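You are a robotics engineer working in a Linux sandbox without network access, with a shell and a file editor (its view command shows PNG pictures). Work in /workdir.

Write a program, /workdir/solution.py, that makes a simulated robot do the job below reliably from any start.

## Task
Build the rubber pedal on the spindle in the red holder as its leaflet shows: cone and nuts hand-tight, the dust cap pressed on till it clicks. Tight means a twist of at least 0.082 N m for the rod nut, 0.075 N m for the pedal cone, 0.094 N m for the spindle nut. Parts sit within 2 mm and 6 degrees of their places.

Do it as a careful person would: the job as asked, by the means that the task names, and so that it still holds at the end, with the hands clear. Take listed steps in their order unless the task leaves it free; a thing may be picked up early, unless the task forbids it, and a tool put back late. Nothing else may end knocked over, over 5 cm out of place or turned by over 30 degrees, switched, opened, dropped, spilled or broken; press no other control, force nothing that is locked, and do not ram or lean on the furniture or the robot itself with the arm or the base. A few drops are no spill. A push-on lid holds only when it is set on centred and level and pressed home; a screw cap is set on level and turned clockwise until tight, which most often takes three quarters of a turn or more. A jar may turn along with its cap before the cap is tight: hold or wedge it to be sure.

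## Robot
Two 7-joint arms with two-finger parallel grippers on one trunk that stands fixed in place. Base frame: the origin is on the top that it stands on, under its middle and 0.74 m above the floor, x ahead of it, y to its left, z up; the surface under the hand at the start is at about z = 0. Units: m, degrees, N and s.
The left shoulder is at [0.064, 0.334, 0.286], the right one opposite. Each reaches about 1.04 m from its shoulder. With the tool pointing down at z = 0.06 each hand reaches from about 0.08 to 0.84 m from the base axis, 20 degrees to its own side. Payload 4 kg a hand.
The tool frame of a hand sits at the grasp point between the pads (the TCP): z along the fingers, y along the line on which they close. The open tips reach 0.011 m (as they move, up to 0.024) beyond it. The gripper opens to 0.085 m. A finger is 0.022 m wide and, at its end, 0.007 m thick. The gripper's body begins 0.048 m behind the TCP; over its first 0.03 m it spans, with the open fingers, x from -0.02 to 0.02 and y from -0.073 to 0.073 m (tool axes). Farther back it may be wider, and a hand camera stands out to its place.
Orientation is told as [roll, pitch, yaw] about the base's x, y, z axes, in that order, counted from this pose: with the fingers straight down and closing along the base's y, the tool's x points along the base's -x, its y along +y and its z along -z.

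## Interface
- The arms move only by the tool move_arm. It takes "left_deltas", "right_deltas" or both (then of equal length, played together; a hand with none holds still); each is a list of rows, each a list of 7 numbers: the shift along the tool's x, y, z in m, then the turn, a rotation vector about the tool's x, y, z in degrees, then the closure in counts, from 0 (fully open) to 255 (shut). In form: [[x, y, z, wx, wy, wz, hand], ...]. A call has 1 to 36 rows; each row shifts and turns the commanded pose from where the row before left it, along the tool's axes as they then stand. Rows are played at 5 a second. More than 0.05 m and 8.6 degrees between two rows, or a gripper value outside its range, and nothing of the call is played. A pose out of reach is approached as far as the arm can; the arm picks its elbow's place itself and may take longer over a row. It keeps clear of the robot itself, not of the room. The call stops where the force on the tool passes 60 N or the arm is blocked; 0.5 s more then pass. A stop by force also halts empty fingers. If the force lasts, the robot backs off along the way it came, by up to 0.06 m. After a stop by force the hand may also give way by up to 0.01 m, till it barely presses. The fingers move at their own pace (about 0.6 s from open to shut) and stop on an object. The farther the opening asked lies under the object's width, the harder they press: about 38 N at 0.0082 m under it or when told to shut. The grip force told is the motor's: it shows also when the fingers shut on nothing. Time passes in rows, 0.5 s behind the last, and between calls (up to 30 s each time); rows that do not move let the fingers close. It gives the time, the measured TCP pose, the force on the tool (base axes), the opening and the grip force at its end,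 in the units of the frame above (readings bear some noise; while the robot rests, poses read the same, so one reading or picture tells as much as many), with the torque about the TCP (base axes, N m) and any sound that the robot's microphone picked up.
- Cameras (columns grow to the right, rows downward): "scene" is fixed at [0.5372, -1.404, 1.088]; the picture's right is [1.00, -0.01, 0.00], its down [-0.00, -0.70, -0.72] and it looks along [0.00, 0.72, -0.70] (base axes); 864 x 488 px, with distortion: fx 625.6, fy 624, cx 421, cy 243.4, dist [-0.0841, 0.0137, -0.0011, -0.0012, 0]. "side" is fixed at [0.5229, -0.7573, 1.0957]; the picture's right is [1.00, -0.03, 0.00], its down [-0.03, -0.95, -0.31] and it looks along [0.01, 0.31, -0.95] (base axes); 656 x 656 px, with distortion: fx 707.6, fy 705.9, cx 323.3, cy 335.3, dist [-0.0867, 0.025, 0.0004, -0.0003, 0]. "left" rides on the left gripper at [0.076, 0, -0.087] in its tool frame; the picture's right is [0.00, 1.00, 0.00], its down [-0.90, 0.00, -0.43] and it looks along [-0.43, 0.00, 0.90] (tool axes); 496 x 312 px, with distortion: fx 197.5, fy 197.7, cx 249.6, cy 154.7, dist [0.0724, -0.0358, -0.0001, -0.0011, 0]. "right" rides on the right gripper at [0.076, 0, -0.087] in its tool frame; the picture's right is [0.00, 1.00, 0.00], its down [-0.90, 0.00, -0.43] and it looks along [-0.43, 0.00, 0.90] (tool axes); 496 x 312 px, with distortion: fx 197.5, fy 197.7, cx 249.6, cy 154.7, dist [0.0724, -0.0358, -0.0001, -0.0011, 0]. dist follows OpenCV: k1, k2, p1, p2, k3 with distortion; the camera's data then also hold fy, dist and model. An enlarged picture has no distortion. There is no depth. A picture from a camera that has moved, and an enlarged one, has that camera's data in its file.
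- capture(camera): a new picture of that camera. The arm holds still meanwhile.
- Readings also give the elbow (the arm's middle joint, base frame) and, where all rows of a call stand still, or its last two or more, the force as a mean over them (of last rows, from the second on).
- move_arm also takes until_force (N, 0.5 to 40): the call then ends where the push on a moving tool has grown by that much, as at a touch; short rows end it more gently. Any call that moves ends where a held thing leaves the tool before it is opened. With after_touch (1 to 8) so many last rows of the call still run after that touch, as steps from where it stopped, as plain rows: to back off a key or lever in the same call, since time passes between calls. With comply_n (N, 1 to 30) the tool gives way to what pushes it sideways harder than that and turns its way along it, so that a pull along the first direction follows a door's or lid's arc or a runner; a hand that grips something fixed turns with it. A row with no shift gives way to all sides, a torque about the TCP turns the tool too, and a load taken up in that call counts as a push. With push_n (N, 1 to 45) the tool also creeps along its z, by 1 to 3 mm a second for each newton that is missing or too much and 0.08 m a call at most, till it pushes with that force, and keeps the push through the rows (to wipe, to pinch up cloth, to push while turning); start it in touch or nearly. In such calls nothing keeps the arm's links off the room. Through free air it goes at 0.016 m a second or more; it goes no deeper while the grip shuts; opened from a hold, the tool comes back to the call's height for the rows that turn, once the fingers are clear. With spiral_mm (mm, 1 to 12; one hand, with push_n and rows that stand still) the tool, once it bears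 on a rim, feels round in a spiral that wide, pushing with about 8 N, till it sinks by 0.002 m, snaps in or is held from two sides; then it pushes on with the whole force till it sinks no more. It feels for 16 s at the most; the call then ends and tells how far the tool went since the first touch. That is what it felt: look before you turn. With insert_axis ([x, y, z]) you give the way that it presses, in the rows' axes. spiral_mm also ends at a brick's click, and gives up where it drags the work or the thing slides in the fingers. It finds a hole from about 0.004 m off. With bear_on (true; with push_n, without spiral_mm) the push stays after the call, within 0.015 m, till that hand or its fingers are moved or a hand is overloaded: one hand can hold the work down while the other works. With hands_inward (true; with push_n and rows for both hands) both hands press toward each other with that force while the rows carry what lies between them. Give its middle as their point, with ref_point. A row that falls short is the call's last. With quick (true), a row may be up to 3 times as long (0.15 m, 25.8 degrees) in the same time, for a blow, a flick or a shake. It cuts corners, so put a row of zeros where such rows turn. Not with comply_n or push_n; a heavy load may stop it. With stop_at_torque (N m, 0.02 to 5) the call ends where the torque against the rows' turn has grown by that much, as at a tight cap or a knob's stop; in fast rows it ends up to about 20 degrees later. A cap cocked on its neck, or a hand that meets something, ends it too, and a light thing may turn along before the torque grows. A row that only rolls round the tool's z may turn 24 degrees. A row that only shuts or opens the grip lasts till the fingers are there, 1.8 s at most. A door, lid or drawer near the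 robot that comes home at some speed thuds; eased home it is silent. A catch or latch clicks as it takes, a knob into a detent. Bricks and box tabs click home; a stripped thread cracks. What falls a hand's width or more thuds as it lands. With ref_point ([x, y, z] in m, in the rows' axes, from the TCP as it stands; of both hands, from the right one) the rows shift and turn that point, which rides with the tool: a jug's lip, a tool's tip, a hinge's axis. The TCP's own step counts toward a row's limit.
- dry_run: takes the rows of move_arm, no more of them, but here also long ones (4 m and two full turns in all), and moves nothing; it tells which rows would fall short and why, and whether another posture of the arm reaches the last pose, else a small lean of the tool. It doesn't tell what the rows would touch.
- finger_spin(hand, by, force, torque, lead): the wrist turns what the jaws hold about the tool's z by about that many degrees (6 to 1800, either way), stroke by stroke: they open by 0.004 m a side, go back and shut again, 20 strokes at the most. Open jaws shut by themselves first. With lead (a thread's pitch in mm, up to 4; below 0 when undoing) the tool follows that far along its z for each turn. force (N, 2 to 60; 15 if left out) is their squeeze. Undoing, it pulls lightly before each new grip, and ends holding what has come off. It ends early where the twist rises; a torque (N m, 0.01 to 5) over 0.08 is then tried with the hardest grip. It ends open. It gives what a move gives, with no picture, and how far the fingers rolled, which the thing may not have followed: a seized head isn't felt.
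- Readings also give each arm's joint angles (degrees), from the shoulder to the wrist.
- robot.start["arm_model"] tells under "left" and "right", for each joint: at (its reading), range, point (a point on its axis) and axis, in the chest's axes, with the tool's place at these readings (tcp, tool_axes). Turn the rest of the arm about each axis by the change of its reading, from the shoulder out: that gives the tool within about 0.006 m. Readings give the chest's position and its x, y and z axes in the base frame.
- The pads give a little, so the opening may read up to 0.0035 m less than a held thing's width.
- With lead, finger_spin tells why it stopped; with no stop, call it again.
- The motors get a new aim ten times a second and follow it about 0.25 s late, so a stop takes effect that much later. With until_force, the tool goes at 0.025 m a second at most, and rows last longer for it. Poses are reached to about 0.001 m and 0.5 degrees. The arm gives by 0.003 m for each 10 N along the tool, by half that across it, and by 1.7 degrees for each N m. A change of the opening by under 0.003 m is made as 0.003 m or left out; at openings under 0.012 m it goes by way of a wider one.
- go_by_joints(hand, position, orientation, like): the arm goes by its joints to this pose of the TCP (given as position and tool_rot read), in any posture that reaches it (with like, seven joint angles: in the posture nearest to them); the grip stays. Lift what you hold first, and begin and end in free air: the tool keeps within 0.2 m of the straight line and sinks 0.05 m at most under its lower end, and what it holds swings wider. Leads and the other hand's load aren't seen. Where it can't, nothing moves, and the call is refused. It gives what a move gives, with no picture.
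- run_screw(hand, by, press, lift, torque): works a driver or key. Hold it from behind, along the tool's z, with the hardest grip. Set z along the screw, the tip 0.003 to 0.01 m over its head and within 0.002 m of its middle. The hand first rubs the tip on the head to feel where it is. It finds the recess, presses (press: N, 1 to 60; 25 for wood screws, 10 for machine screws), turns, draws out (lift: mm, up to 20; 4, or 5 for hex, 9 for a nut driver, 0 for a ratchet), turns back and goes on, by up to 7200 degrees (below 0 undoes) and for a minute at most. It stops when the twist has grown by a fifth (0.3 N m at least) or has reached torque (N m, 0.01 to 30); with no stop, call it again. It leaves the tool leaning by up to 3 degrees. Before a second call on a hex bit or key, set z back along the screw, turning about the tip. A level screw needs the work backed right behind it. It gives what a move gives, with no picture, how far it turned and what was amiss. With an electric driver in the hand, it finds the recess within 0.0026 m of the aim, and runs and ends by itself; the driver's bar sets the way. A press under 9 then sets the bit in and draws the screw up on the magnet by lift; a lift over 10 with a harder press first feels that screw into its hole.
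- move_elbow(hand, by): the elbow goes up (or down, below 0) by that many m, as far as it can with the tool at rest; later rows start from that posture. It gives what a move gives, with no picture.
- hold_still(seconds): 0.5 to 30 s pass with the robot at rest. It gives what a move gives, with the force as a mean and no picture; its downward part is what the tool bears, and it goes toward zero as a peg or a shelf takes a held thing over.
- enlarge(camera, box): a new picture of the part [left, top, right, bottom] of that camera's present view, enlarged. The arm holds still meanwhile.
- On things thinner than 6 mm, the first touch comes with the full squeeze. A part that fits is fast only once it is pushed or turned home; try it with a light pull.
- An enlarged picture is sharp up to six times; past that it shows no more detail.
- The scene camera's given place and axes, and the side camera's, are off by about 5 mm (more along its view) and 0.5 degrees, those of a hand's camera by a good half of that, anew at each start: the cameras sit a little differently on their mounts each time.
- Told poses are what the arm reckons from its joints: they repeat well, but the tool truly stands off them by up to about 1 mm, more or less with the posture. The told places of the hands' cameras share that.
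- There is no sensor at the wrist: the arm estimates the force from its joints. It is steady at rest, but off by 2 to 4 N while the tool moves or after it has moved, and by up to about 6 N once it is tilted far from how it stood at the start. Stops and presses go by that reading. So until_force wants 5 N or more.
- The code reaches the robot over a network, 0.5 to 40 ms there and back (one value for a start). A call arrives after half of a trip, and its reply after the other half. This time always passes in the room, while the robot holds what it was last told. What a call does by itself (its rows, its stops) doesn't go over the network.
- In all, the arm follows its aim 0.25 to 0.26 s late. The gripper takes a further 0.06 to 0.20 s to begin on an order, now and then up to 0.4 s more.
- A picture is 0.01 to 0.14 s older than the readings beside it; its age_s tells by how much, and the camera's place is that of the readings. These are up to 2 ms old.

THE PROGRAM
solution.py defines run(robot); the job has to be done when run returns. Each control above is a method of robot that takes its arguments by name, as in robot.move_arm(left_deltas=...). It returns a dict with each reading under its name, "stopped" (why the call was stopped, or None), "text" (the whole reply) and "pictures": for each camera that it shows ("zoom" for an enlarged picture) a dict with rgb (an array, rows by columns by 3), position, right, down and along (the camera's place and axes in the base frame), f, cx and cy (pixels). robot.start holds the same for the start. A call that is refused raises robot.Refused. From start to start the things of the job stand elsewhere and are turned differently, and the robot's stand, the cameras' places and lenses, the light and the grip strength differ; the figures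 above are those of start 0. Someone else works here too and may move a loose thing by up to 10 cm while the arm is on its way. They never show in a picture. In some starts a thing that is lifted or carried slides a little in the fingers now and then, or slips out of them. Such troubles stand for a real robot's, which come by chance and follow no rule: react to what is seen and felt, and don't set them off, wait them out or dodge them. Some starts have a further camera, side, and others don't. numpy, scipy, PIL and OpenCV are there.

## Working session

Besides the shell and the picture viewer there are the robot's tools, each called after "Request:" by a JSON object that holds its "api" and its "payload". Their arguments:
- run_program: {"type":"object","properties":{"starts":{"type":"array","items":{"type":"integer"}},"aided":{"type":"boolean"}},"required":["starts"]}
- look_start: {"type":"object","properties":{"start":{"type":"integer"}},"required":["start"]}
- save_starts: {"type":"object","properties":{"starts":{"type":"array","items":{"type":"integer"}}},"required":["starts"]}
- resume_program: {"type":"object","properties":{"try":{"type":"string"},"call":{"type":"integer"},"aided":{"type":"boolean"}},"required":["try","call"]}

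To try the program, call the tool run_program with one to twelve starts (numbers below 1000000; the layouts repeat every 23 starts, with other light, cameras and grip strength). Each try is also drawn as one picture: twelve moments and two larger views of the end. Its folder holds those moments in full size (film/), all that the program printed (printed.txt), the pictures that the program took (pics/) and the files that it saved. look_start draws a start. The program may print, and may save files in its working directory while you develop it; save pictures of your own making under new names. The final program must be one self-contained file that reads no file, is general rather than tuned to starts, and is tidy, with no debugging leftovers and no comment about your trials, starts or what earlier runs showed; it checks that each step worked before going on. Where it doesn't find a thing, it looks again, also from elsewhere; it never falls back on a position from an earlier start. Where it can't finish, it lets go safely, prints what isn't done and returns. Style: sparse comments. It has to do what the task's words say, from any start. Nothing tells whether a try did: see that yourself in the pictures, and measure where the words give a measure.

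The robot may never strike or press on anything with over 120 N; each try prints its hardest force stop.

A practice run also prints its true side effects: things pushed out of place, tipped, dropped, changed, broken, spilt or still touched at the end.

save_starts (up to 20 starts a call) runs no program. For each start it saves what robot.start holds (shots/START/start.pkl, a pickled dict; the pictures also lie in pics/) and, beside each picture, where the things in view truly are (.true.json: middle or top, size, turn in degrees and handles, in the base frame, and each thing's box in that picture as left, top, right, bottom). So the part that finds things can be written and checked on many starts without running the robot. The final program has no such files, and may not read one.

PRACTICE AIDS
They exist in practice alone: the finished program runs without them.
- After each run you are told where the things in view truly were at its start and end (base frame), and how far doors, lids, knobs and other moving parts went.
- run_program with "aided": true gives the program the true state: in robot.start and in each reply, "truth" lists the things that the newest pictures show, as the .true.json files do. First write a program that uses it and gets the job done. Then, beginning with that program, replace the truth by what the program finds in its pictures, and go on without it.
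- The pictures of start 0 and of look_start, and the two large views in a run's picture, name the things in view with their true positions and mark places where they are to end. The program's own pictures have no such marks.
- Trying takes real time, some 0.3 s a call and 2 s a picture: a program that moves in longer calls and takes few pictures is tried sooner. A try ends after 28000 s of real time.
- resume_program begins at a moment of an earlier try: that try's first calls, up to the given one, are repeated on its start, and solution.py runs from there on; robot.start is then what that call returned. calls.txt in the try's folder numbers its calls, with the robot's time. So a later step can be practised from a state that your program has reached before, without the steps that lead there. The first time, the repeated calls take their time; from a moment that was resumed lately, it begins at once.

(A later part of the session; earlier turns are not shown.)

```bash
cd /workdir && cat src/a_motion.py src/b_vision.py
```

```text
"""Builds the rubber pedal on the spindle in the red holder, in the order of its leaflet.

Lengths are in mm and angles in degrees. The right hand does the work and finds everything with its own camera.
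A hand's attitude is (heading, tilt, roll): the heading points to the camera's side, the tilt leans the fingers that way.
"""
import contextlib
import itertools

import cv2
import numpy as np
from scipy.optimize import least_squares
from scipy.spatial.transform import Rotation

UP = np.array([0., 0., 1.])
FLIP = np.diag([1., -1., -1.])
UPPER_ARM, FOREARM, WRIST_TO_TCP = 420.8, 314.3, 309.5


class Trouble(Exception):
    """A step went wrong in a way that another try may mend."""


def vec(*values):
    return np.array(values, float)


def lattice(*axes):
    return np.array(list(itertools.product(*axes)), float)


def steps(half, step):
    return np.arange(-int(half / step), int(half / step) + 1) * step


def wrap(angle, period=360.):
    return (angle + period / 2) % period - period / 2


def turn(rotvec):
    return Rotation.from_rotvec(rotvec, degrees=True).as_matrix()


def about_z(angle):
    return turn([0, 0, angle])


def toward(angle):
    return about_z(angle)[:, 0]


def bearing(v):
    return np.degrees(np.arctan2(v[1], v[0]))


def angle_of(R):
    return np.degrees(Rotation.from_matrix(R).magnitude())


def attitude(angles):
    return Rotation.from_euler('ZYX', np.asarray(angles, float) * [1, -1, 1], degrees=True).as_matrix() @ FLIP


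def angles_of(R):
    return Rotation.from_matrix(R @ FLIP).as_euler('ZYX', degrees=True) * [1, -1, 1]


def tip_reach(gap):
    """How far the fingertips stand beyond the TCP at this opening."""
    return np.sqrt(57.5 ** 2 - (gap / 2 - 5.65) ** 2) - 33


def closure(gap):
    return int(round(np.interp(gap, [0, 11.2, 25.3, 52, 85.3], [252, 220, 180, 100, 0])))


class Pose:
    def __init__(self, p, R=np.eye(3)):
        self.p, self.R = np.array(p, float), R

    def __call__(self, points):
        return np.asarray(points, float) @ self.R.T + self.p

    def __matmul__(self, other):
        return Pose(self(other.p), self.R @ other.R)

    def inverse(self):
        return Pose(-self.R.T @ self.p, self.R.T)

    def moved(self, shift):
        return Pose(self.p + shift, self.R)

    def turned(self, rotvec, centre):
        return Pose(centre + turn(rotvec) @ (self.p - centre), turn(rotvec) @ self.R)

    @property
    def yaw(self):
        return bearing(self.R[:, 0])

    @property
    def lean(self):
        return np.degrees(np.arccos(np.clip(self.R[2, 2], -1, 1)))


class Hand:
    def __init__(self, robot, side):
        self.robot, self.side, self.count, self.heard = robot, side, 0, ''
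        self.shoulder = 1000 * (vec(*robot.start['chest position']) + robot.start['arm_model'][side]['point'][1])
        self.read(robot.start)
        self.sync()

    def read(self, reply):
        def get(name):
            return np.array(reply[f'{self.side}_{name}'], float)
        R = Rotation.from_euler('xyz', get('tool_rot'), degrees=True).as_matrix() @ np.diag([-1., 1., -1.])
        self.pose = Pose(1000 * get('position'), R)
        self.joints, self.force, self.elbow = get('joint angles'), get('ft_force'), 1000 * get('elbow')
        self.gap, self.squeeze = 1000 * float(get('finger_gap')), float(get('grasp_force'))
        self.heard += str(reply.get('heard') or '')
        return reply

    def sync(self):
        """Takes the measured pose for the commanded one."""
        self.aim, self.angles = self.pose.p.copy(), angles_of(self.pose.R)
        q = self.joints
        near = bearing(self.aim - self.shoulder) + q[6] + q[4] * np.cos(np.radians(q[5]))
        self.angles[0] = near + wrap(self.angles[0] - near)

    def unwound(self, pose):
        angles = angles_of(pose.R)
        ahead = bearing(pose.p - self.shoulder)
        angles[0] = ahead + wrap(angles[0] - ahead)
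        return angles

    def posture(self, pose):
        """Wrist distance, wrist bend, wrist roll and elbow place with the elbow up."""
        z = pose.R[:, 2]
        wrist = pose.p - WRIST_TO_TCP * z
        span = np.linalg.norm(wrist - self.shoulder)
        out = (wrist - self.shoulder) / span
        side = np.cross(UP, out)
        along = min((span ** 2 + UPPER_ARM ** 2 - FOREARM ** 2) / (2 * span), UPPER_ARM)
        elbow = self.shoulder + along * out + np.sqrt(UPPER_ARM ** 2 - along ** 2) * np.cross(out, side) / np.linalg.norm(side)
        forearm = (wrist - elbow) / np.linalg.norm(wrist - elbow)
        hinge = np.cross(forearm, z)
        bend = np.degrees(np.arctan2(np.linalg.norm(hinge), forearm @ z))
        roll = np.degrees(np.arctan2(np.cross(hinge, pose.R[:, 1]) @ z, -hinge @ pose.R[:, 1]))
        return span, bend, roll, elbow

    def reaches(self, pose, spare=0.):
        span, bend, roll, _ = self.posture(pose)
        return 265 + spare < span < 729 - spare and 12 + spare / 2 < bend < 112 and abs(roll) < 168 - spare / 2

    def rows(self, p, angles, step):
        shift, swing = p - self.aim, angles - self.angles
        n = int(max(1, np.ceil(np.linalg.norm(shift) / step), np.ceil(np.linalg.norm(swing) / 7.5)))
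        rows, R = [], attitude(self.angles)
        for i in range(1, n + 1):
            after = attitude(self.angles + swing * i / n)
            spin = Rotation.from_matrix(R.T @ after).as_rotvec(degrees=True)
            rows.append([*(R.T @ shift / n / 1000).tolist(), *spin.tolist(), self.count])
            R = after
        self.aim, self.angles = np.array(p, float), np.array(angles, float)
        return rows

    def rest(self, n):
        return [[0, 0, 0, 0, 0, 0, self.count]] * n

    def play(self, rows, **options):
        """Plays the rows; returns why they were stopped, if they were."""
        for i in range(0, len(rows), 36):
            reply = self.read(self.robot.move_arm(**{f'{self.side}_deltas': rows[i:i + 36]}, **options))
            if reply['stopped']:
                self.sync()
                return reply['stopped']
        return None

    def off_aim(self):
        return np.linalg.norm(self.pose.p - self.aim) > 2.5 or angle_of(self.pose.R.T @ attitude(self.angles)) > 0.9

    def move(self, *poses, step=35.):
        """Goes through the poses in free air."""
        for _ in range(3):
            stopped = self.play([row for pose in poses for row in self.rows(pose.p, self.unwound(pose), step) + self.rest(1)])
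            if stopped:
                raise Trouble(f'a move was stopped: {stopped}')
            if not self.off_aim():
                return
            self.sync()
            self.raise_elbow(5)
            poses = poses[-1:]
        raise Trouble('a pose is out of reach')

    def settle(self, goal, point=(0, 0, 0), slack=np.diag([0.45, 0.45, 1.2]), tries=5):
        """Brings a point of the tool to its goal. The arm ignores tiny steps, so each one goes by way of a small hop."""
        for attempt in range(tries):
            miss, swing = goal(point) - self.pose(point), wrap(angles_of(goal.R) - angles_of(self.pose.R))
            if np.linalg.norm(np.linalg.solve(slack, miss)) < 1 and np.abs(swing).max() < 0.8:
                return
            gain = 1 / (1 + attempt / 3)
            p, angles = self.aim + gain * (goal.p - self.pose.p), self.angles + gain * swing
            if self.play(self.rows(p + 3 * UP, angles, 20) + self.rest(1) + self.rows(p, angles, 1.5) + self.rest(1)):
                raise Trouble('the hand met something')

    def shift(self, by, step=10., **options):
        return self.play(self.rows(self.aim + by, self.angles, step) + self.rest(not options), **options)

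    def wait(self):
        self.read(self.robot.hold_still(seconds=0.5))

    def raise_elbow(self, sag=25.):
        if self.posture(self.pose)[3][2] - self.elbow[2] > sag:
            self.read(self.robot.move_elbow(hand=self.side, by=0.3))

    def unflip(self):
        """Takes the arm by its joints, from its present pose to the same one with the shoulder facing ahead."""
        orientation = Rotation.from_matrix(self.pose.R @ np.diag([-1., 1., -1.])).as_euler('xyz', degrees=True)
        self.read(self.robot.go_by_joints(hand=self.side, position=(self.pose.p / 1000).tolist(),
                                          orientation=orientation.tolist(), like=[0, 0, 0, 90, 0, 90, 0]))
        self.sync()

    def grip(self, gap):
        self.count = closure(gap) if gap > 0 else 255
        self.play(self.rest(1))


# Cameras and edge models. A model is an array of rows: a point on an edge, then the edge's direction.

def circle(radius, z, centre=(0, 0), n=40):
    a = 2 * np.pi * (np.arange(n) + 0.5) / n
    c, s = np.cos(a), np.sin(a)
    return np.c_[centre[0] + radius * c, centre[1] + radius * s, np.full(n, float(z)), -s, c, np.zeros(n)]


def line(a, b, n=8, margin=0.12):
    a, b = vec(*a), vec(*b)
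    return np.c_[a + (b - a) * np.linspace(margin, 1 - margin, n)[:, None], np.tile((b - a) / np.linalg.norm(b - a), (n, 1))]


def polygon(corners, z, spacing=1.5):
    sides = zip(corners, np.roll(corners, -1, 0))
    return np.vstack([line([*a, z], [*b, z], int(np.clip(np.linalg.norm(np.subtract(a, b)) / spacing, 2, 16)))
                      for a, b in sides])


def hexagon(flats, z, centre=(0, 0)):
    return polygon([centre + flats / 3 ** 0.5 * toward(a)[:2] for a in range(30, 390, 60)], z, 1.1)


def oblong(x, y, z, spacing=1.5):
    return polygon([(-x, -y), (x, -y), (x, y), (-x, y)], z, spacing)


def flanks(eye, radius, low, high, centre=(0, 0), n=10):
    """The two outlines of an upright cylinder as seen from eye."""
    away = eye[:2] - centre
    spread = np.degrees(np.arccos(min(1., radius / (np.linalg.norm(away) + 1e-9))))
    if spread < 65:
        return np.zeros((0, 6))
    feet = [centre + radius * toward(bearing(away) + s * spread)[:2] for s in (-1, 1)]
    return np.vstack([line([*f, low], [*f, high], n) for f in feet])


def placed(model, pose):
    return np.c_[pose(model[:, :3]), model[:, 3:] @ pose.R.T]


def sample(image, uv):
    flat = np.asarray(uv, np.float32).reshape(-1, uv.shape[-2], 2)
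    out = cv2.remap(image, flat[..., 0], flat[..., 1], cv2.INTER_LINEAR, borderMode=cv2.BORDER_REPLICATE)
    return out.reshape(uv.shape[:-1] + image.shape[2:])


def tone(rgb):
    """The logarithms of the brightness, and of red and of blue over green."""
    r, g, b = np.moveaxis(np.log(rgb + 4.), -1, 0)
    return np.stack([(r + g + b) / 3, r - g, b - g], -1)


def edge_field(image, floor):
    """Edge directions as doubled angles, with a length near 1 wherever the contrast is well over floor."""
    gx, gy = (cv2.Sobel(image, cv2.CV_32F, *d, scale=1 / 8) for d in ((1, 0), (0, 1)))
    xx, yy, xy = (cv2.transform(product, np.ones((1, 3))) for product in (gx * gx, gy * gy, gx * gy))
    return np.dstack([xx - yy, 2 * xy]) / (xx + yy + floor ** 2)[..., None]


class View:
    """An undistorted picture with its camera's pose (x right, y down, z along)."""

    def __init__(self, picture, correction):
        self.rgb, self.f, self.centre = picture['rgb'], picture['f'], vec(picture['cx'], picture['cy'])
        self.image = cv2.GaussianBlur(self.rgb.astype(np.float32), (0, 0), 0.8)
        self.size = vec(*self.rgb.shape[1::-1])
        u, _, vt = np.linalg.svd(np.c_[picture['right'], picture['down'], picture['along']])
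        self.told = Pose(1000 * vec(*picture['position']), u @ vt)
        self.camera, self.fields = self.told @ correction, {}

    def project(self, points):
        d = (points - self.camera.p) @ self.camera.R
        return d[..., :2] / np.maximum(d[..., 2:], 1.) * self.f + self.centre

    def on_level(self, uv, z):
        x = (np.asarray(uv, float) - self.centre) / self.f
        ray = np.concatenate([x, np.ones_like(x[..., :1])], -1) @ self.camera.R.T
        return self.camera.p + ray * (z - self.camera.p[2]) / np.minimum(ray[..., 2:], -1e-3)

    def inside(self, uv, border=3):
        return np.all((uv > border) & (uv < self.size - 1 - border), -1)

    def tones(self, points):
        return tone(sample(self.image, self.project(points)))

    def trace(self, model):
        uv = self.project(model[..., :3])
        along = self.project(model[..., :3] + 0.1 * model[..., 3:]) - uv
        return uv, along / (np.linalg.norm(along, axis=-1, keepdims=True) + 1e-9)

    def edges(self, model, reach):
        """The picture's edge next to each model point, the normals, and weights by contrast."""
        uv, along = self.trace(model)
        normal = along[:, ::-1] * [1, -1]
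        k = np.arange(-reach - 1.5, reach + 1.6, 0.5)
        across = uv[:, None] + normal[:, None] * k[:, None]
        profile = sum(sample(self.image, across + s * along[:, None]) for s in (-1.5, 0, 1.5)) / 3
        slope, k = np.linalg.norm(profile[:, 4:] - profile[:, :-4], axis=2) / 2, k[2:-2]
        peak = (slope[:, 1:-1] >= slope[:, 2:]) & (slope[:, 1:-1] > slope[:, :-2])
        merit = peak * np.sqrt(slope[:, 1:-1]) * np.exp(-0.75 * (k[1:-1] / reach) ** 2)
        i, j = np.arange(len(uv)), merit.argmax(1) + 1
        a, b, c = slope[i, j - 1], slope[i, j], slope[i, j + 1]
        offset = k[j] + 0.5 * np.clip(0.5 * (a - c) / np.minimum(a - 2 * b + c, -1e-6), -1, 1)
        weight = peak.any(1) * np.clip((b - 2) / 5, 0, 1) * self.inside(uv)
        return uv + normal * offset[:, None], normal, weight

    def agreement(self, models, blur=1.):
        """How well each of a stack of models lies on edges of the picture, 1 at best."""
        if blur not in self.fields:
            self.fields[blur] = edge_field(cv2.GaussianBlur(self.image, (0, 0), blur), 3. / (1 + blur / 2))
        uv, along = self.trace(models)
        doubled = np.stack([along[..., 1] ** 2 - along[..., 0] ** 2, -2 * along[..., 0] * along[..., 1]], -1)
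        return ((sample(self.fields[blur], uv) * doubled).sum(-1) * self.inside(uv)).mean(-1)

    def top_down(self, frame, half, pixel):
        """The picture redrawn on the frame's level: the image, its mask and the place of each pixel."""
        x, y = np.meshgrid(*(steps(h, pixel) for h in half))
        places = frame(np.dstack([x, y, 0 * x]))
        uv = self.project(places)
        shrink = pixel * self.f / np.linalg.norm(self.camera.p - frame.p)
        image = cv2.GaussianBlur(self.image, (0, 0), shrink / 2) if shrink > 1.3 else self.image
        return sample(image, uv), self.inside(uv, 1), places

    def matches(self, model, frame, half, pixel, yaws, count=1):
        """The poses near the frame at which the top of the model lies best on edges, each with its score."""
        top = model[model[:, 2] == model[0, 2]]
        n = int(np.ceil(np.linalg.norm(top[:, :2], axis=1).max() / pixel))
        image, mask, places = self.top_down(frame.moved(top[0, 2] * UP), np.add(half, n * pixel), pixel)
        field = np.float32(edge_field(cv2.GaussianBlur(image, (0, 0), 0.6), 2.5) * mask[..., None])
        scores = []
        for yaw in yaws:
            m = placed(top, Pose([0, 0, 0], about_z(yaw)))
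            stencil = np.zeros((2 * n + 1, 2 * n + 1, 2), np.float32)
            cell = np.round(m[:, :2] / pixel).astype(int) + n
            np.add.at(stencil, (cell[:, 1], cell[:, 0]), np.c_[m[:, 4] ** 2 - m[:, 3] ** 2, -2 * m[:, 3] * m[:, 4]])
            scores.append(cv2.matchTemplate(field, stencil, cv2.TM_CCORR) / len(m))
        best, turns = np.max(scores, 0), np.argmax(scores, 0)
        peaks = sorted(zip(*np.nonzero((best == cv2.dilate(best, np.ones((n, n)))) & (best >= min(0.15, best.max())))), key=lambda i: -best[i])
        return [(Pose(places[i + n, j + n] - top[0, 2] * UP, frame.R @ about_z(yaws[turns[i, j]])), float(best[i, j]))
                for i, j in peaks[:count]]


def fit_edges(views, models_at, spread, reaches=(6, 4, 2.5, 2)):
    """Finds the x, zero to start with and of the given spread, that lays models_at(x) on the views' edges.

    Returns x and the share of model points that lie on an edge.
    """
    spread = np.asarray(spread, float)
    x = np.zeros(len(spread))

    def misses(at, found):
        return np.concatenate([((v.project(m[:, :3]) - f[0]) * f[1]).sum(1) for v, m, f in zip(views, models_at(at), found)])

    for reach in reaches:
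        found = [v.edges(m, reach) for v, m in zip(views, models_at(x))]
        contrast = np.concatenate([f[2] for f in found])
        r = misses(x, found)
        J = np.stack([(misses(x + 1e-3 * d, found) - r) / 1e-3 for d in np.eye(len(x))], 1)
        dx = np.zeros(len(x))
        for i in range(8):
            scale = max(reach * 0.7 ** i, 0.35 * reach)
            w = 0.3 * contrast / (1 + ((r + J @ dx) / scale) ** 2) ** 2
            dx = -np.linalg.solve(J.T @ (J * w[:, None]) + np.diag(spread ** -2.), J.T @ (w * r) + x / spread ** 2)
        x = x + dx
    return x, float(np.mean((contrast > 0.25) & (np.abs(misses(x, found)) < 1.2)))


def fit_pose(views, outline, start, spread, pivot=(0, 0, 0), reaches=(6, 4, 2.5, 2), axes=np.eye(3)):
    """Refines a pose. outline(eye) gives the model; spread limits the shifts along and turns about the axes."""
    models = [outline(start.inverse()(v.camera.p)) for v in views]
    centre = start(pivot)

    def pose_at(x):
        return start.turned(axes @ x[3:], centre).moved(axes @ x[:3])

    x, share = fit_edges(views, lambda at: [placed(m, pose_at(at)) for m in models], np.maximum(spread, 1e-3), reaches)
    return pose_at(x), share


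class Camera:
    """The camera on a hand."""

    def __init__(self, hand):
        self.hand, self.lens = hand, hand.robot.start['pictures'][hand.side]
        self.correction = Pose([0, 0, 0])
        self.told = hand.pose.inverse() @ View(self.lens, self.correction).told

    @property
    def mount(self):
        return self.told @ self.correction

    def pixel(self, tool, points):
        d = (tool @ self.mount).inverse()(points)
        x = d[..., :2] / np.maximum(d[..., 2:], 1.)
        r2 = np.minimum((x * x).sum(-1, keepdims=True), 2.)
        k = self.lens['dist']
        return x * (1 + k[0] * r2 + k[1] * r2 ** 2) * self.lens['f'] + [self.lens['cx'], self.lens['cy']]

    def look(self, points, margin=0., zoom=6.):
        """An enlarged picture that holds the points with a margin round them."""
        points = np.atleast_2d(points)
        size = vec(*self.lens['rgb'].shape[1::-1])
        uv = self.pixel(self.hand.pose, points)
        extra = margin * self.lens['f'] / np.linalg.norm(self.hand.pose(self.mount.p) - points.mean(0))
        half = size / 2 * np.clip(((np.ptp(uv, axis=0) + 2 * extra) / size).max(), 1 / zoom, 1)
        middle = np.clip((uv.min(0) + uv.max(0)) / 2, half, size - half)
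        return View(self.enlarged(middle, half), self.correction)

    def enlarged(self, middle, half):
        return self.hand.robot.enlarge(camera=self.hand.side, box=np.r_[middle - half, middle + half].tolist())['pictures']['zoom']

    def panorama(self, f=620.):
        """All that the camera sees ahead of the fingers, pieced together from six enlarged pictures."""
        size, centre = vec(*self.lens['rgb'].shape[1::-1]), f * vec(1.04, 0.73)
        canvas = np.zeros((int(0.8 * f), int(2.08 * f), 3), np.uint8)
        for middle in itertools.product((0.21, 0.79, 0.5), (0.41, 0.16)):
            tile = self.enlarged(size * middle, size * 0.16)
            scale = f / tile['f']
            shift = centre - scale * vec(tile['cx'], tile['cy'])
            cv2.warpAffine(tile['rgb'], np.c_[scale * np.eye(2), shift], canvas.shape[1::-1], canvas, borderMode=cv2.BORDER_TRANSPARENT)
        return View({**tile, 'rgb': canvas, 'f': f, 'cx': centre[0], 'cy': centre[1]}, self.correction)

    def tool_for(self, eye, angles):
        R = attitude(angles)
        return Pose(eye - R @ self.mount.p, R)
```

```bash
cd /workdir && cat src/c_space.py src/d_parts.py
```

```text
# Room for the hand. The hand is a cloud of points, the things round it are rounded boxes.

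def box_points(xs, ys, zs, spacing):
    axes = [np.linspace(a, b, int(np.ceil(abs(b - a) / spacing)) + 1) for a, b in (xs, ys, zs)]
    grid = np.stack(np.meshgrid(*axes, indexing='ij'), -1)
    shell = np.ones(grid.shape[:3], bool)
    shell[1:-1, 1:-1, 1:-1] = False
    return grid[shell]


BODY = np.vstack([box_points((-20, 20), (-24, 24), (-60, -60), 6),
                  box_points((68, 102), (-13, 13), (-115, -82), 12),
                  box_points((42, 82), (-50, 50), (-170, -126), 20),
                  box_points((-58, -34), (-18, 18), (-125, -84), 13),
                  *(circle(r, z, n=16)[:, :3] for r, z in ((36, -76), (39, -95), (40, -120), (46, -150), (46, -190),
                                                          (46, -240), (55, -290)))])


def finger_points(gap):
    tip, points = tip_reach(gap), []
    for back in (0, 3, 7, 12, 17, 22, 27, 32, 37, 43, 50, 57):
        wide = np.interp(back, [20, 22, 37, 43], [11, 13.5, 13.5, 19.5])
        outer = np.interp(back, [15, 17, 37, 46], [7.5, 14, 14, 31])
        points.append(box_points((-wide, wide), (gap / 2, gap / 2 + outer), (tip - back, tip - back), 5.6 + back / 10))
    for z in (-92, -76, -59, -42):
        outer = np.interp(z, [-76, tip - 48], [np.interp(gap, [0, 85], [63, 74]), gap / 2 + 31])
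        points.append(box_points((-12, 12), (outer - 24, outer), (z, z), 24))
    points = np.vstack(points)
    return np.vstack([points, points * [1, -1, 1]])


def solids(pose, *shapes):
    """Rows for Space. A shape is (x, y, half length, half width, rounding, low, high) in the frame of pose."""
    return [[*pose([x, y, (low + high) / 2]), *pose.R.ravel(), a, b, (high - low) / 2, r] for x, y, a, b, r, low, high in shapes]


def distances(points, rows):
    """From each solid to each point, below zero inside."""
    local = np.abs((points - rows[:, None, :3]) @ rows[:, 3:12].reshape(-1, 3, 3)) - rows[:, None, 12:15]
    side = np.hypot(*np.maximum(local[..., :2], 0).transpose(2, 0, 1)) + np.minimum(local[..., :2].max(2), 0) - rows[:, 15:]
    end = local[..., 2]
    return np.hypot(np.maximum(side, 0), np.maximum(end, 0)) + np.minimum(np.maximum(side, end), 0)


class Space:
    """Tells where the hand, at some opening and perhaps with a load, is clear of the solids and the bench."""

    def __init__(self, hand, rows, gap, load=np.zeros((0, 3))):
        self.hand, self.rows, self.cloud = hand, np.reshape(rows, (-1, 16)), np.vstack([finger_points(gap), BODY, load])
        self.extent = np.linalg.norm(self.rows[:, 12:15], axis=1) + self.rows[:, 15]

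    def clearance(self, tool, enough=25.):
        points = tool(self.cloud)
        outside = np.maximum(points.min(0) - self.rows[:, :3], self.rows[:, :3] - points.max(0))
        near = self.rows[np.linalg.norm(np.maximum(outside, 0), axis=1) < self.extent + enough]
        forearm = np.linspace(tool([0, 0, -WRIST_TO_TCP]), self.hand.posture(tool)[3], 4)
        return min(distances(points, near).min(initial=enough), distances(forearm, self.rows).min() - 55)

    def lowest(self, tool):
        return tool(self.cloud)[:, 2].min()

    def between(self, a, b):
        first, last = self.hand.unwound(a), self.hand.unwound(b)
        n = int(np.ceil((np.linalg.norm(b.p - a.p) + 2 * np.linalg.norm(last - first)) / 12)) + 1
        return [Pose(a.p + (b.p - a.p) * s, attitude(first + (last - first) * s)) for s in np.linspace(0, 1, n + 1)[1:]]

    def passable(self, path, want):
        """Whether the way is in reach and keeps its distance, which near its ends may be as small as it is there."""
        ends = [(end, min(self.clearance(end), self.lowest(end)) - 1) for end in (path[0], path[-1])]
        poses = [pose for a, b in zip(path, path[1:]) for pose in self.between(a, b)]
        spans = [self.hand.posture(end)[0] for end, _ in ends]
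        if not all(self.hand.reaches(pose, min(0, 728 - max(spans))) for pose in poses):
            return False
        for pose in poses[3::4] + poses:
            need = min(want, *(room + 0.15 * np.linalg.norm((pose.p - end.p)[:2]) for end, room in ends))
            if min(self.clearance(pose), self.lowest(pose)) < need:
                return False
        return True

    def raised(self, pose, level, angles=None):
        """The pose with its lowest point lifted to level, drawn in toward the shoulder as far as the reach asks."""
        pose = Pose(pose.p, pose.R if angles is None else attitude(angles))
        pose = pose.moved(UP * max(0., level - self.lowest(pose)))
        inward = -toward(bearing(pose([0, 0, -WRIST_TO_TCP]) - self.hand.shoulder))
        for _ in range(40):
            if self.hand.posture(pose)[0] < 725:
                break
            pose = pose.moved(4 * inward)
        return pose

    def way(self, start, goal, floor):
        """The poses of a free way, which crosses the bench no lower than floor."""
        apart = goal.p - start.p
        for want in (18, 9):
            if min(self.lowest(start), self.lowest(goal)) > floor or np.linalg.norm(apart[:2]) < 25:
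                if self.passable([start, goal], want):
                    return [goal]
            for sideways, level in itertools.product((0, -90, 90, -180, 180), (floor, 165, 215, 290)):
                a, b = self.raised(start, level), self.raised(goal, level)
                angles = (self.hand.unwound(a) + self.hand.unwound(b)) / 2
                middle = Pose((a.p + b.p) / 2 + sideways * toward(bearing(apart) + 90), attitude(angles))
                path = [start, a, self.raised(middle, level), b, goal]
                if self.passable(path, want):
                    return path[1:]
        raise Trouble('there is no free way for the hand')


# The parts. Each has its origin in the middle of its underside.

ROD, SPINDLE_TOP, ROD_TOP = 29., 139.5, 83.
BOLTS = np.array([(x, y, 11.3) for x in (-49., 49.) for y in (-27., 27.)])
BOLT_HEADS = np.vstack([hexagon(9.85, bolt[2], bolt[:2]) for bolt in BOLTS])
HOLDER_SHAPES = [(0, 0, 57, 35, 0, 0, 11.5), (0, 0, 13, 13, 0, 0, 30), (0, 0, 0, 0, 4, 0, SPINDLE_TOP),
                 *((x, 0, 6, 19, 0, 0, 37) for x in (-ROD, ROD)),
                 *((x, y, 6, 2.5, 0, 0, 47) for x in (-ROD, ROD) for y in (-16.5, 16.5))]
PLATE = polygon([side * (vec(ROD, 0) + 13.2 * toward(a)[:2]) for side in (1, -1) for a in range(-90, 91, 30)], 3, 2.)


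def foot(top, eye):
    """The lower edge of the sides under an anticlockwise top edge, where they face the eye."""
    sight = eye - top[:, :3]
    facing = sight[:, 0] * top[:, 4] - sight[:, 1] * top[:, 3] > 0.2 * np.abs(sight[:, 2])
    return top[facing] * [1, 1, 0, 1, 1, 1]


def uprights(corners, height, eye, n=12):
    """The upright edges of a box that the eye sees."""
    corners = np.array(corners, float)
    along, sight = np.roll(corners, -1, 0) - corners, eye - np.c_[corners, np.full(len(corners), height)]
    along /= np.linalg.norm(along, axis=1, keepdims=True)
    facing = sight[:, 0] * along[:, 1] - sight[:, 1] * along[:, 0] > 0.1 * np.abs(sight[:, 2])
    seen = corners[facing | np.roll(facing, 1)]
    return np.vstack([np.zeros((0, 6))] + [line([*c, 0], [*c, height], n, 0.05) for c in seen])


def round_outline(height, radius, *inner):
    def outline(eye):
        top = circle(radius, height, n=48)
        steep = np.linalg.norm(eye[:2]) < 0.15 * (eye[2] - height) + radius
        sides = [] if steep or height < 5 else [flanks(eye, radius, 0, height, n=int(height / 2.5))]
        return np.vstack([top, *(circle(r, height, n=28) for r in inner), foot(top, eye), *sides])
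    return outline


def nut_outline(flats, hole, height):
    return lambda eye: np.vstack([hexagon(flats, height), circle(hole, height, n=20), foot(hexagon(flats, height), eye)])


def tip_outline(radius, flat, height, centre=(0, 0)):
    """The chamfered end of the spindle or of a rod."""
    def outline(eye):
        rim = circle(radius, height - radius + flat, centre, 32)
        far = (rim[:, :2] - centre) @ (eye[:2] - centre) < 0.2 * radius * (eye[2] - height)
        return np.vstack([circle(flat, height, centre, 24), rim[far]])
    return outline


def cap_outline(eye):
    shoulder = circle(14.7, 27.3, n=48)
    return np.vstack([circle(13.6, 29.85, n=64), shoulder[shoulder[:, :2] @ eye[:2] > 5 * eye[2]]])


def inner_plate_outline(eye):
    return np.vstack([PLATE, circle(4.65, 3, n=24)])


def outer_plate_outline(eye):
    return np.vstack([PLATE, circle(9.15, 3, n=32), circle(3.3, 3, (-ROD, 0), 16), circle(3.3, 3, (ROD, 0), 16)])


def block_top_outline(eye):
    half = [(-12, -12.3), (13, -12.3), (13, -8), (6, -8)]
    return polygon(half + [(x, -y) for x, y in half[::-1]], 66, 1.2)


def block_outline(eye):
    corners = [(-12, -12.3), (13, -12.3), (13, 12.3), (-12, 12.3)]
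    return np.vstack([block_top_outline(eye), circle(3.35, 66, n=24), uprights(corners, 66, eye),
                      foot(polygon(corners, 66, 2.), eye)])


def reflector_outline(eye):
    corners = [(-1.65, -7.25), (1.65, -7.25), (1.65, 7.25), (-1.65, 7.25)]
    top = polygon(corners, 50.3, 0.9)
    return np.vstack([top, uprights(corners, 50.3, eye), foot(top, eye)])


def rods_outline(eye):
    return np.vstack([ROD_END(eye - [x, 0, 0]) + [x, 0, 0, 0, 0, 0] for x in (-ROD, ROD)])


SPINDLE, ROD_END = tip_outline(4, 2.6, SPINDLE_TOP), tip_outline(3, 1.7, ROD_TOP)


class Kind:
    """What the parts of one name have in common.

    face: points on its top, and tone: their tone less the bench's. rest: the height of the underside as the part is
    laid out. period: the turn after which it looks the same, 0 if round. holds: each a heading in its frame, the width
    across it there, and how awkward that is. pinch: the height where the pads bear. depth: how far they reach below that.
    """

    def __init__(self, name, outline, shapes, face, tone, rest, period, holds, pinch, depth):
        self.name, self.outline, self.shapes, self.face, self.tone = name, outline, shapes, face[:, :3], tone
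        self.rest, self.period, self.holds, self.pinch, self.depth = rest, period, holds, pinch, depth
        self.height = max(shape[6] for shape in shapes)
        self.hull = np.vstack([circle(r + 1e-3, z, (x + i * a, y + j * b), 8 if r else 1)[:, :3]
                               for x, y, a, b, r, low, high in shapes for z in np.linspace(low, high, 2 + int((high - low) / 12))
                               for i in np.linspace(-1, 1, 1 + int(np.ceil(a / 5))) for j in np.linspace(-1, 1, 1 + int(np.ceil(b / 5)))])


def round_kind(name, radius, height, inner, tone, rest, pinch, depth, outline=None):
    return Kind(name, outline or round_outline(height, radius, *inner), [(0, 0, 0, 0, radius, 0, height)],
                circle((radius + inner[-1]) / 2, height), tone, rest, 0, [(a, 2 * radius, 0) for a in range(0, 360, 5)], pinch, depth)


def nut_kind(name, flats, hole, height, tone):
    holds = [(a, flats, 0) if a % 60 == 30 else (a, 1.13 * flats, 30) for a in range(0, 360, 5)]
    return Kind(name, nut_outline(flats, hole, height), [(0, 0, 0, 0, flats / 3 ** 0.5, 0, height)],
                circle((flats / 2 + hole) / 2 + 0.2, height), tone, 0, 60, holds, height / 2 + 1, height / 2 - 1)


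class Fallen(Kind):
    """How a part looks on its side, with its middle over the origin and its axis along x.

    ways: the poses that the part itself may have then, by the end that is its top and the heading that points down.
    """

    def __init__(self, kind, width, thick, rim, tone, downs=(0,), corners=None):
        x, y = kind.height / 2, width / 2
        edges = polygon(corners, rim) if corners else oblong(x, y, rim)
        super().__init__(kind.name, lambda eye: edges, [(0, 0, x, y, 0, 0, thick)], oblong(x / 2, y / 2, thick, 3), tone,
                         0, 360 if corners else 180, [(0, width, 0)], thick / 2, 6)
        self.kind = kind
        self.ways = [Pose(thick / 2 * UP - x * toward(end), about_z(end) @ turn([0, 90, 0]) @ about_z(-down))
                     for end in range(0, 360, self.period) for down in downs]


STEEL, BLACK = (0.35, 0.23, 0.12), (-0.55, 0.2, 0.16)
SEAL = round_kind('dust seal', 12, 4, [6.1, 7], (0.07, 0.85, -0.52), 19, 2, 4.5)
RACE = round_kind('ball race', 10.3, 3.2, [6.5], (0.18, 0.38, -0.19), 19, 2, 4.5)
WASHER = round_kind('brass washer', 8.7, 2, [4.7], (0, 0.47, -0.7), 19, 1, 2.5)
BARREL = round_kind('barrel', 8.3, 66, [5.75], STEEL, 0, 56, 12)
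CUP = round_kind('race cup', 12.6, 11, [11.6], (-0.27, 0.68, -0.34), 0, 8, 3.5)
CONE = round_kind('cone', 9.4, 13.5, [4.6], BLACK, 0, 9, 4)
CAP = round_kind('dust cap', 14.7, 32, [0], STEEL, 0, 21, 7, cap_outline)
ROD_NUT = nut_kind('rod nut', 11.7, 3.35, 8, STEEL)
SPINDLE_NUT = nut_kind('spindle nut', 13, 4.75, 6.9, BLACK)
INNER_PLATE = Kind('inner plate', inner_plate_outline,
                   [(0, 0, ROD, 0, 13.2, 0, 3), (-ROD, 0, 0, 0, 3, 0, ROD_TOP), (ROD, 0, 0, 0, 3, 0, ROD_TOP)],
                   oblong(20, 9, 3, 5), STEEL, 3.7, 180, [(90, 64, 0), (270, 64, 0)], 71, 12)
OUTER_PLATE = Kind('outer plate', outer_plate_outline, [(0, 0, ROD, 0, 13.2, 0, 3)],
                   oblong(20, 11, 3, 5), STEEL, 12, 180, [(0, 26.4, 0), (180, 26.4, 0)], 1.5, 4.5)
BLOCK = Kind('tread block', block_outline, [(0.5, 0, 12.5, 12, 0, 0, 66)],
             oblong(4.7, 9, 66, 3), BLACK, 0, 360, [(0, 24, 0), (180, 24, 0)], 56, 12)
REFLECTOR = Kind('reflector', reflector_outline, [(0, 0, 1.7, 7.3, 0, 0, 50.5)], oblong(0.5, 6, 50.3), (0.24, 0.63, -0.58),
                 5, 180, [(0, 14.7, 0), (180, 14.7, 0), (90, 3.4, 40), (270, 3.4, 40)], 45, 7)
ORANGE = (0.1, 0.8, -0.7)
FALLEN = [Fallen(BARREL, 16.6, 16.6, 8.3, STEEL), Fallen(CAP, 29.4, 29.4, 14.7, STEEL),
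          Fallen(BLOCK, 24.5, 24.5, 24.5, BLACK, (0, 90, 180, 270)),
          Fallen(REFLECTOR, 14.7, 3.4, 3.4, ORANGE), Fallen(REFLECTOR, 3.4, 14.6, 14.6, ORANGE, (90,)),
          Fallen(CONE, 18.8, 18.8, 9.4, BLACK, corners=[(-6.7, -6.2), (-3.5, -6.2), (-3.5, -9.4), (6.7, -9.4),
                                                       (6.7, 9.4), (-3.5, 9.4), (-3.5, 6.2), (-6.7, 6.2)])]
KIT = {SEAL: 1, RACE: 2, INNER_PLATE: 1, BARREL: 1, BLOCK: 2, REFLECTOR: 2, OUTER_PLATE: 1, ROD_NUT: 2, CUP: 1, CONE: 1,
       WASHER: 1, SPINDLE_NUT: 1, CAP: 1}
PEG = [(0, 0, 0, 0, 32, -19, -10), (0, 0, 0, 0, 4, -10, 5)]
SUPPORTS = {SEAL: PEG, RACE: PEG, WASHER: PEG, REFLECTOR: [(0, 0, 26, 19, 0, -5, 17)],
            OUTER_PLATE: [(x, 0, 4, 22, 0, -12, -0.5) for x in (-15.7, 15.7)]}


class Part:
    def __init__(self, kind):
        self.kind, self.pose, self.seat, self.support = kind, None, None, []
        self.lost, self.fitted = True, False

    def lay(self, pose):
        """Notes where the part lies loose. Its stand, if it is on one, stays there once the part is taken."""
        self.pose, self.lost = pose, False
        if pose.p[2] > self.kind.rest - 3:
            self.support = solids(pose, *SUPPORTS.get(self.kind, ()))

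    @property
    def top(self):
        return self.pose([0, 0, self.kind.height])

    def solids(self):
        return [] if self.lost else solids(self.pose, *self.kind.shapes)
```

```bash
cd /workdir && cat src/e_bench.py src/f_finding.py
```

```text
def search(view, outline, starts, shifts, blur):
    """The best of the poses under any of the shifts, and how well it lies on the picture's edges."""
    found = []
    for start in starts:
        model = placed(outline(start.inverse()(view.camera.p)), start)
        scores = view.agreement(model + np.pad(shifts, ((0, 0), (0, 3)))[:, None], blur)
        found.append((start.moved(shifts[scores.argmax()]), float(scores.max())))
    return max(found, key=lambda f: f[1])


def spot(view, outline, start, half, spread, turns=(0,)):
    """Finds a thing that stands within half of where it is expected; returns its pose and the share of it on edges."""
    pixel = np.linalg.norm(view.camera.p - start.p) / view.f
    step = max(2 * pixel, half / 16)
    starts = [Pose(start.p, start.R @ about_z(angle)) for angle in turns]
    pose, _ = search(view, outline, starts, lattice(steps(half, step), steps(half, step), [0]), 0.7 * step / pixel)
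    return fit_pose([view], outline, pose, spread, reaches=(4, 3, 2.5, 2))


class Bench:
    """Knows what stands where, and takes the hand round it."""

    def __init__(self, robot):
        self.robot, self.hand = robot, Hand(robot, 'right')
        self.camera = Camera(self.hand)
        self.parts = [Part(kind) for kind, count in KIT.items() for _ in range(count)]
        self.scenery = {}
        self.holder = self.held = self.grip = None

    def obstacles(self, without=()):
        rows = [row for group in [*self.scenery.values(), *(part.support for part in self.parts)] for row in group]
        return rows + [row for part in self.parts if part is not self.held and part not in without for row in part.solids()]

    def hidden(self, points, eye, without=()):
        """Which of the points lie behind something as seen from the eye."""
        sight = (eye - points) / np.linalg.norm(eye - points, axis=1, keepdims=True)
        rays = points[:, None] + sight[:, None] * np.arange(2, min(260, np.linalg.norm(eye - points[0])), 2.5)[:, None]
        rows = np.array(self.obstacles(without))
        rows = rows[distances(rays.mean(0), rows).min(1) < np.linalg.norm(np.ptp(points, axis=0)) + 3]
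        return (distances(rays.reshape(-1, 3), rows) < 0).any(0).reshape(len(points), -1).any(1)

    def visible(self, outline, pose, without):
        """The outline of a thing near pose, less what other things hide of it."""
        def trimmed(eye):
            model = outline(eye)
            shown = ~self.hidden(pose(model[:, :3]), pose(eye), without)
            return model[shown] if shown.sum() > 11 else model
        return trimmed

    def space(self):
        load = self.grip(self.held.kind.hull) if self.held else np.zeros((0, 3))
        return Space(self.hand, self.obstacles(), self.hand.gap, load)

    def travel(self, goal, floor=105.):
        self.hand.move(*self.space().way(self.hand.pose, goal, floor), step=22 if self.held else 40)
        self.hand.raise_elbow()

    def rise(self, level=160.):
        """Draws the hand straight up until it is clear of the pedal."""
        tool = self.space().raised(self.hand.pose, level)
        self.hand.shift((tool.p[2] - self.hand.pose.p[2]) * UP, 8)

    def set_gap(self, gap):
        """Opens or shuts the empty hand, higher up if the fingers would meet something on their way."""
        hand, rows = self.hand, self.obstacles()
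        if min(Space(hand, rows, between).clearance(hand.pose) for between in np.linspace(hand.gap, gap, 5)) < 8:
            self.rise(175.)
        hand.grip(gap)

    def untwist(self):
        """Working close in can flip the shoulder over, which leaves its joints near their limits."""
        if abs(self.hand.joints[0]) > 100:
            self.travel(Pose(self.hand.shoulder + [315, 0, 110], attitude([0, 0, 0])))
            self.hand.unflip()

    def overlook(self, point, distance, heading=None, aside=(0, 0, 0), without=()):
        """Brings the camera as nearly over the point as the reach and the room allow."""
        space, ahead = self.space(), bearing(point - self.hand.shoulder)
        heading = ahead if heading is None else ahead + wrap(heading - ahead)
        options = sorted(itertools.product((0, 40, 80, 130, 200), (0, 45, -45), (0, 40, 80, 130), (0, 15, 30, 45), steps(150, 30)),
                         key=lambda o: o[0] + abs(o[1]) / 9 + o[2] + o[3] + abs(ahead + o[4] - heading) / 3)
        for back, way, higher, tilt, side in options:
            eye = point + aside + (distance + higher) * UP - back * toward(ahead + way)
            tool = self.camera.tool_for(eye, [ahead + side, tilt, 0])
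            if self.hand.reaches(tool, 6) and self.sees(tool, point) and min(space.clearance(tool), space.lowest(tool) - 50) > 19:
                if not self.hidden(point[None] + 5 * UP, eye, without)[0]:
                    return self.travel(tool)
        raise Trouble('a place cannot be looked at')

    def sees(self, tool, points, border=0.12):
        u, v = (self.camera.pixel(tool, points) / self.camera.lens['rgb'].shape[1::-1]).T
        return np.all((np.abs(u - 0.5) < 0.47 - border) & (border < v) & (v < 0.64 - border))

    def park_left_hand(self):
        left = Hand(self.robot, 'left')
        out = toward(bearing(left.pose.p - left.shoulder))
        left.play(left.rows(left.shoulder * [1, 1, 0] + 200 * out + 500 * UP, left.angles, 40))

    def find_holder(self):
        """Looks over the bench for a red thing with the holder's four bolts."""
        for ahead, out in ((-10, 500), (20, 450), (-40, 450), (0, 620)):
            eye = self.hand.shoulder * [1, 1, 0] + out * toward(ahead) + 480 * UP
            self.hand.move(self.camera.tool_for(eye, [ahead, 15 + (out > 600) * 25, 0]))
            self.hand.raise_elbow()
            below = Pose(eye * [1, 1, 0] + 90 * toward(ahead))
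            image, mask, places = self.camera.look(self.hand.pose([0, 0, 300]), 1000).top_down(below, (400, 400), 2.)
            r, g, b = image.transpose(2, 0, 1)
            red = cv2.morphologyEx(np.uint8(mask & (r > 1.5 * g) & (g < 1.35 * b) & (r > 40)), cv2.MORPH_CLOSE, np.ones((5, 5)))
            count, labels = cv2.connectedComponents(red)
            middles = [places[labels == k].mean(0) for k in range(1, count) if 900 < (labels == k).sum() < 3500]
            found = [self.camera.look(m, 90).matches(BOLT_HEADS, Pose(m), (25, 25), 0.8, steps(90, 2))[0] for m in middles]
            pose, score = max(found, key=lambda f: f[1], default=(None, 0))
            if score > 0.6:
                outward = pose.R[:, 1] @ (pose.p - self.hand.shoulder) > 0
                self.holder = Pose(pose.p, pose.R @ about_z(0 if outward else 180))
                self.scenery['holder'] = solids(self.holder, *HOLDER_SHAPES)
                return
        raise Trouble('the red holder was not found')

    def calibrate(self):
        """Finds how the camera sits on the hand, and where the holder is, from views all round the holder."""
        sightings, mounts, ahead = [], [], bearing(self.holder.p - self.hand.shoulder)
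        for side, tilt, out, z in ((-110, 0, 30, 265), (-100, 30, 0, 300), (-50, 0, 60, 265), (-10, 30, -40, 300),
                                   (0, 0, 0, 290), (50, 0, 50, 265), (70, 25, 0, 320), (100, 0, 30, 290)):
            tool = self.camera.tool_for(self.holder.p + out * toward(ahead + side) + z * UP, [ahead + side, tilt, 0])
            if not self.hand.reaches(tool) or self.space().clearance(tool) < 12:
                continue
            self.travel(tool)
            view = self.camera.look(self.holder(BOLTS), 14)
            mounts.append(self.hand.pose.inverse() @ view.told)
            pose, _ = view.matches(BOLT_HEADS, self.holder, (14, 14), 0.5, steps(3, 1.5))[0]
            pose, share = fit_pose([view], lambda eye: BOLT_HEADS, pose, [2, 2, 4, 2, 2, 2], BOLTS.mean(0))
            if share < 0.6:
                continue
            sightings += [(view, bolt, view.project(pose(bolt))) for bolt in BOLTS]
            foot = Pose(pose.p, self.holder.R)
            view = self.camera.look(foot(SPINDLE_TOP * UP), 11)
            pose, share = spot(view, SPINDLE, foot, 4, [1, 1, 1, 0, 0, 0])
            if share > 0.5:
                sightings.append((view, SPINDLE_TOP * UP, view.project(pose(SPINDLE_TOP * UP))))
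        if len(sightings) < 16:
            raise Trouble('the holder was not seen well enough')

        def unknowns(x):
            return Pose(x[:3], turn(x[3:6])), Pose(self.holder.p + x[6:9], about_z(self.holder.yaw + x[9]))

        def misses(x):
            correction, holder = unknowns(x)
            out = []
            for view, point, pixel in sightings:
                view.camera = view.told @ correction
                out.append((view.project(holder(point)) - pixel) / view.f * np.linalg.norm(holder(point) - view.camera.p))
            return np.r_[np.ravel(out) / 0.25, x / [3, 3, 3, 0.4, 0.4, 0.4, 10, 10, 0.3, 3]]

        self.camera.told = Pose(np.mean([m.p for m in mounts], 0), Rotation.from_matrix([m.R for m in mounts]).mean().as_matrix())
        self.camera.correction, self.holder = unknowns(least_squares(misses, np.zeros(10), loss='soft_l1').x)
        self.scenery['holder'] = solids(self.holder, *HOLDER_SHAPES)


# The leaflet is an A3 board that leans back by 30 degrees; its frame is in the middle of its lower edge.

SLOPE = Pose([0, 0, 3], turn([-30, 0, 0]))


def leaflet_rim(margin):
    x, z = 210 + margin, -margin
    return SLOPE(np.vstack([line((-x, 0, z), (x, 0, z), 30, 0.02), *(line((s * x, 0, 0), (s * x, 0, 150), 10, 0.05) for s in (-1, 1))])[:, :3])


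def leaflet_solids(pose):
    back = [(0, 150 - y, 211, y, 0, 0, 258 - 3.46 * y) for y in (15, 30, 45, 60, 72)]
    return solids(pose @ SLOPE, (0, 2, 211, 4, 0, -2, 298)) + solids(pose, *back)


STATIONS = [(200, -40, 15, 20), (40, -80, 15, 10), (80, -160, 90, 10), (80, 0, 90, 20), (-280, -120, 60, 10),
            (-320, 70, 45, 20), (-340, 30, 0, 10)]


class Finder(Bench):
    """Finds the leaflet and the loose parts."""

    def __init__(self, robot):
        super().__init__(robot)
        self.green, self.rejected = None, []

    def greenness(self, view, points):
        return np.exp(-0.5 * (((view.tones(points) - self.green)[..., 1:] / 0.09) ** 2).sum(-1))

    def likeness(self, view, kind, pose):
        off = np.maximum(np.median(view.tones(pose(kind.face)), 0) - self.green, [-9, -9, -0.7]) - kind.tone
        return np.exp(-0.5 * ((off / [0.5, 0.13, 0.2]) ** 2).sum())

    def find_leaflet(self, views):
        ring = self.holder(np.vstack([circle(radius, 0)[:, :3] for radius in (80, 100, 120)]))
        self.green = np.median(np.vstack([view.tones(ring)[view.inside(view.project(ring))] for view in views]), 0)
        best = vec(0, 180, 0)
        for half, step in (((150, 100, 30), (15, 10, 3)), ((16, 12, 4), (2, 2, 1))):
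            options = best + lattice(*map(steps, half, step))
            poses = [self.holder @ Pose([u, v, 0], about_z(yaw)) for u, v, yaw in options]
            inner, outer = (np.array([pose(rim) for pose in poses]) for rim in (leaflet_rim(-step[1]), leaflet_rim(step[1])))
            scores = sum(((self.greenness(view, outer) - self.greenness(view, inner))
                          * view.inside(view.project(inner)) * view.inside(view.project(outer))).mean(1) for view in views)
            best = options[scores.argmax()]
        log('leaflet', best, scores.max())
        if scores.max() < 0.5:
            raise Trouble('the leaflet was not found')
        leaflet = poses[scores.argmax()]
        self.scenery['leaflet'] = leaflet_solids(leaflet) + solids(leaflet, (0, 400, 900, 200, 0, 0, 1200))

    def merit(self, views, kind, pose):
        """Refines the pose in each view that shows it; returns the best, and how sure the best two are of the part."""
        found = []
        for view in views:
            if view.inside(view.project(pose(kind.face)), 8).all() and not self.hidden(pose(kind.face[:1]), view.camera.p, self.parts).any():
                seen, share = fit_pose([view], kind.outline, pose, [1, 1, 0.1, 0, 0, 3 * bool(kind.period)], reaches=(3, 2))
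                model = placed(kind.outline(seen.inverse()(view.camera.p)), seen)
                found.append((seen, view.agreement(model, 0.5) * self.likeness(view, kind, seen)))
        found = sorted(found, key=lambda f: -f[1])[:2] or [(pose, 0.)]
        return found[0][0], 0.7 * found[0][1] + 0.3 * found[-1][1] * (0.8 if len(found) == 1 else 1)

    def candidates(self, views, kind, rest):
        """The places in the panoramas that look like the part, the likeliest first."""
        model = kind.outline(400 * UP)
        size = np.linalg.norm(model[:, :2], axis=1).max()
        pixel = np.clip(size / 20, 0.6, 1.5)
        yaws = np.arange(0, kind.period or 1, min(12, 130 * pixel / size))
        found = []
        for view in views:
            near, far = view.on_level(view.size * [[0.5, 1], [0.5, 0]], model[0, 2])
            frame = Pose((near + far) / 2 * [1, 1, 0] + (self.holder.p[2] + rest) * UP, about_z(bearing(far - near)))
            peaks = view.matches(model, frame, (np.linalg.norm(far - near) / 2, 380), pixel, yaws, 60)
            peaks = [(pose, score * self.likeness(view, kind, pose)) for pose, score in peaks]
            peaks = [peak for peak in peaks if peak[1] > 0.1 and not self.hidden(peak[0](kind.face[:1]), view.camera.p, self.parts).any()]
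            found += [self.merit(views, kind, pose) for pose, _ in sorted(peaks, key=lambda peak: -peak[1])[:5]]
        return sorted(found, key=lambda f: -f[1])

    def survey(self, shift=(0, 0, 0)):
        """Panoramas of the whole bench, from stations in the holder's frame: x, y, heading and tilt."""
        views = []
        self.set_gap(85)
        for x, y, heading, tilt in STATIONS:
            tool = self.camera.tool_for(self.holder(vec(x, y, 420) + shift), [self.holder.yaw + heading, tilt, 0])
            if self.hand.reaches(tool) and self.space().clearance(tool) > 20:
                self.travel(tool)
                views.append(self.camera.panorama())
        return views

    def missing(self):
        return [part for part in self.parts if part.lost]

    def gather(self, views):
        """Lays the lost parts where the views show them, the surest first. One that was seen before may be off its stand."""
        wanted = {(part.kind, rest) for part in self.missing()
                  for rest in (part.kind.rest, 0 if part.pose and part.kind in SUPPORTS else part.kind.rest)}
        found = [(kind, pose, merit - max(0, np.linalg.norm(pose.p - self.holder.p) - 330) / 1000)
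                 for kind, rest in wanted for pose, merit in self.candidates(views, kind, rest)]
        for kind, pose, merit in sorted(found, key=lambda f: -f[2]):
            parts = [part for part in self.missing() if part.kind is kind]
            if parts and merit > 0.3 and self.vacant(kind, pose):
                log('found', kind.name, pose.p, pose.yaw, merit)
                parts[0].lay(pose)

    def vacant(self, kind, pose):
        footprints = np.array(self.scenery['holder'] + [row for part in self.parts for row in part.solids()])
        footprints[:, 14] = 200
        return distances(pose(kind.face), footprints).min() > 0 and not any(
            kind is other and np.linalg.norm(pose.p - place.p) < 5 and abs(wrap(pose.yaw - place.yaw, kind.period or 1)) < 6
            for other, place in self.rejected)

    def take_stock(self):
        for shift in ((0, 0, 0), (-50, -40, -50), (40, -30, -30)):
            views = self.survey(shift)
            if 'leaflet' not in self.scenery:
                self.find_leaflet(views)
            self.gather(views)
            if not self.missing():
                return
        raise Trouble('not found: ' + ', '.join(part.kind.name for part in self.missing()))

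    def find_again(self, part):
        """Looks for a part that is not where it was: first round that place, then all over the bench."""
        place, views = part.pose.p * [1, 1, 0], []
        out = toward(bearing(place - self.hand.shoulder))
        self.set_gap(85)
        for ahead in (-60, 0, 60):
            with contextlib.suppress(Trouble):
                self.overlook(place + ahead * out + 70 * UP, 300, aside=-70 * out, without=self.parts)
                views.append(self.camera.panorama())
        self.gather(views)
        if part.lost:
            self.take_stock()
```

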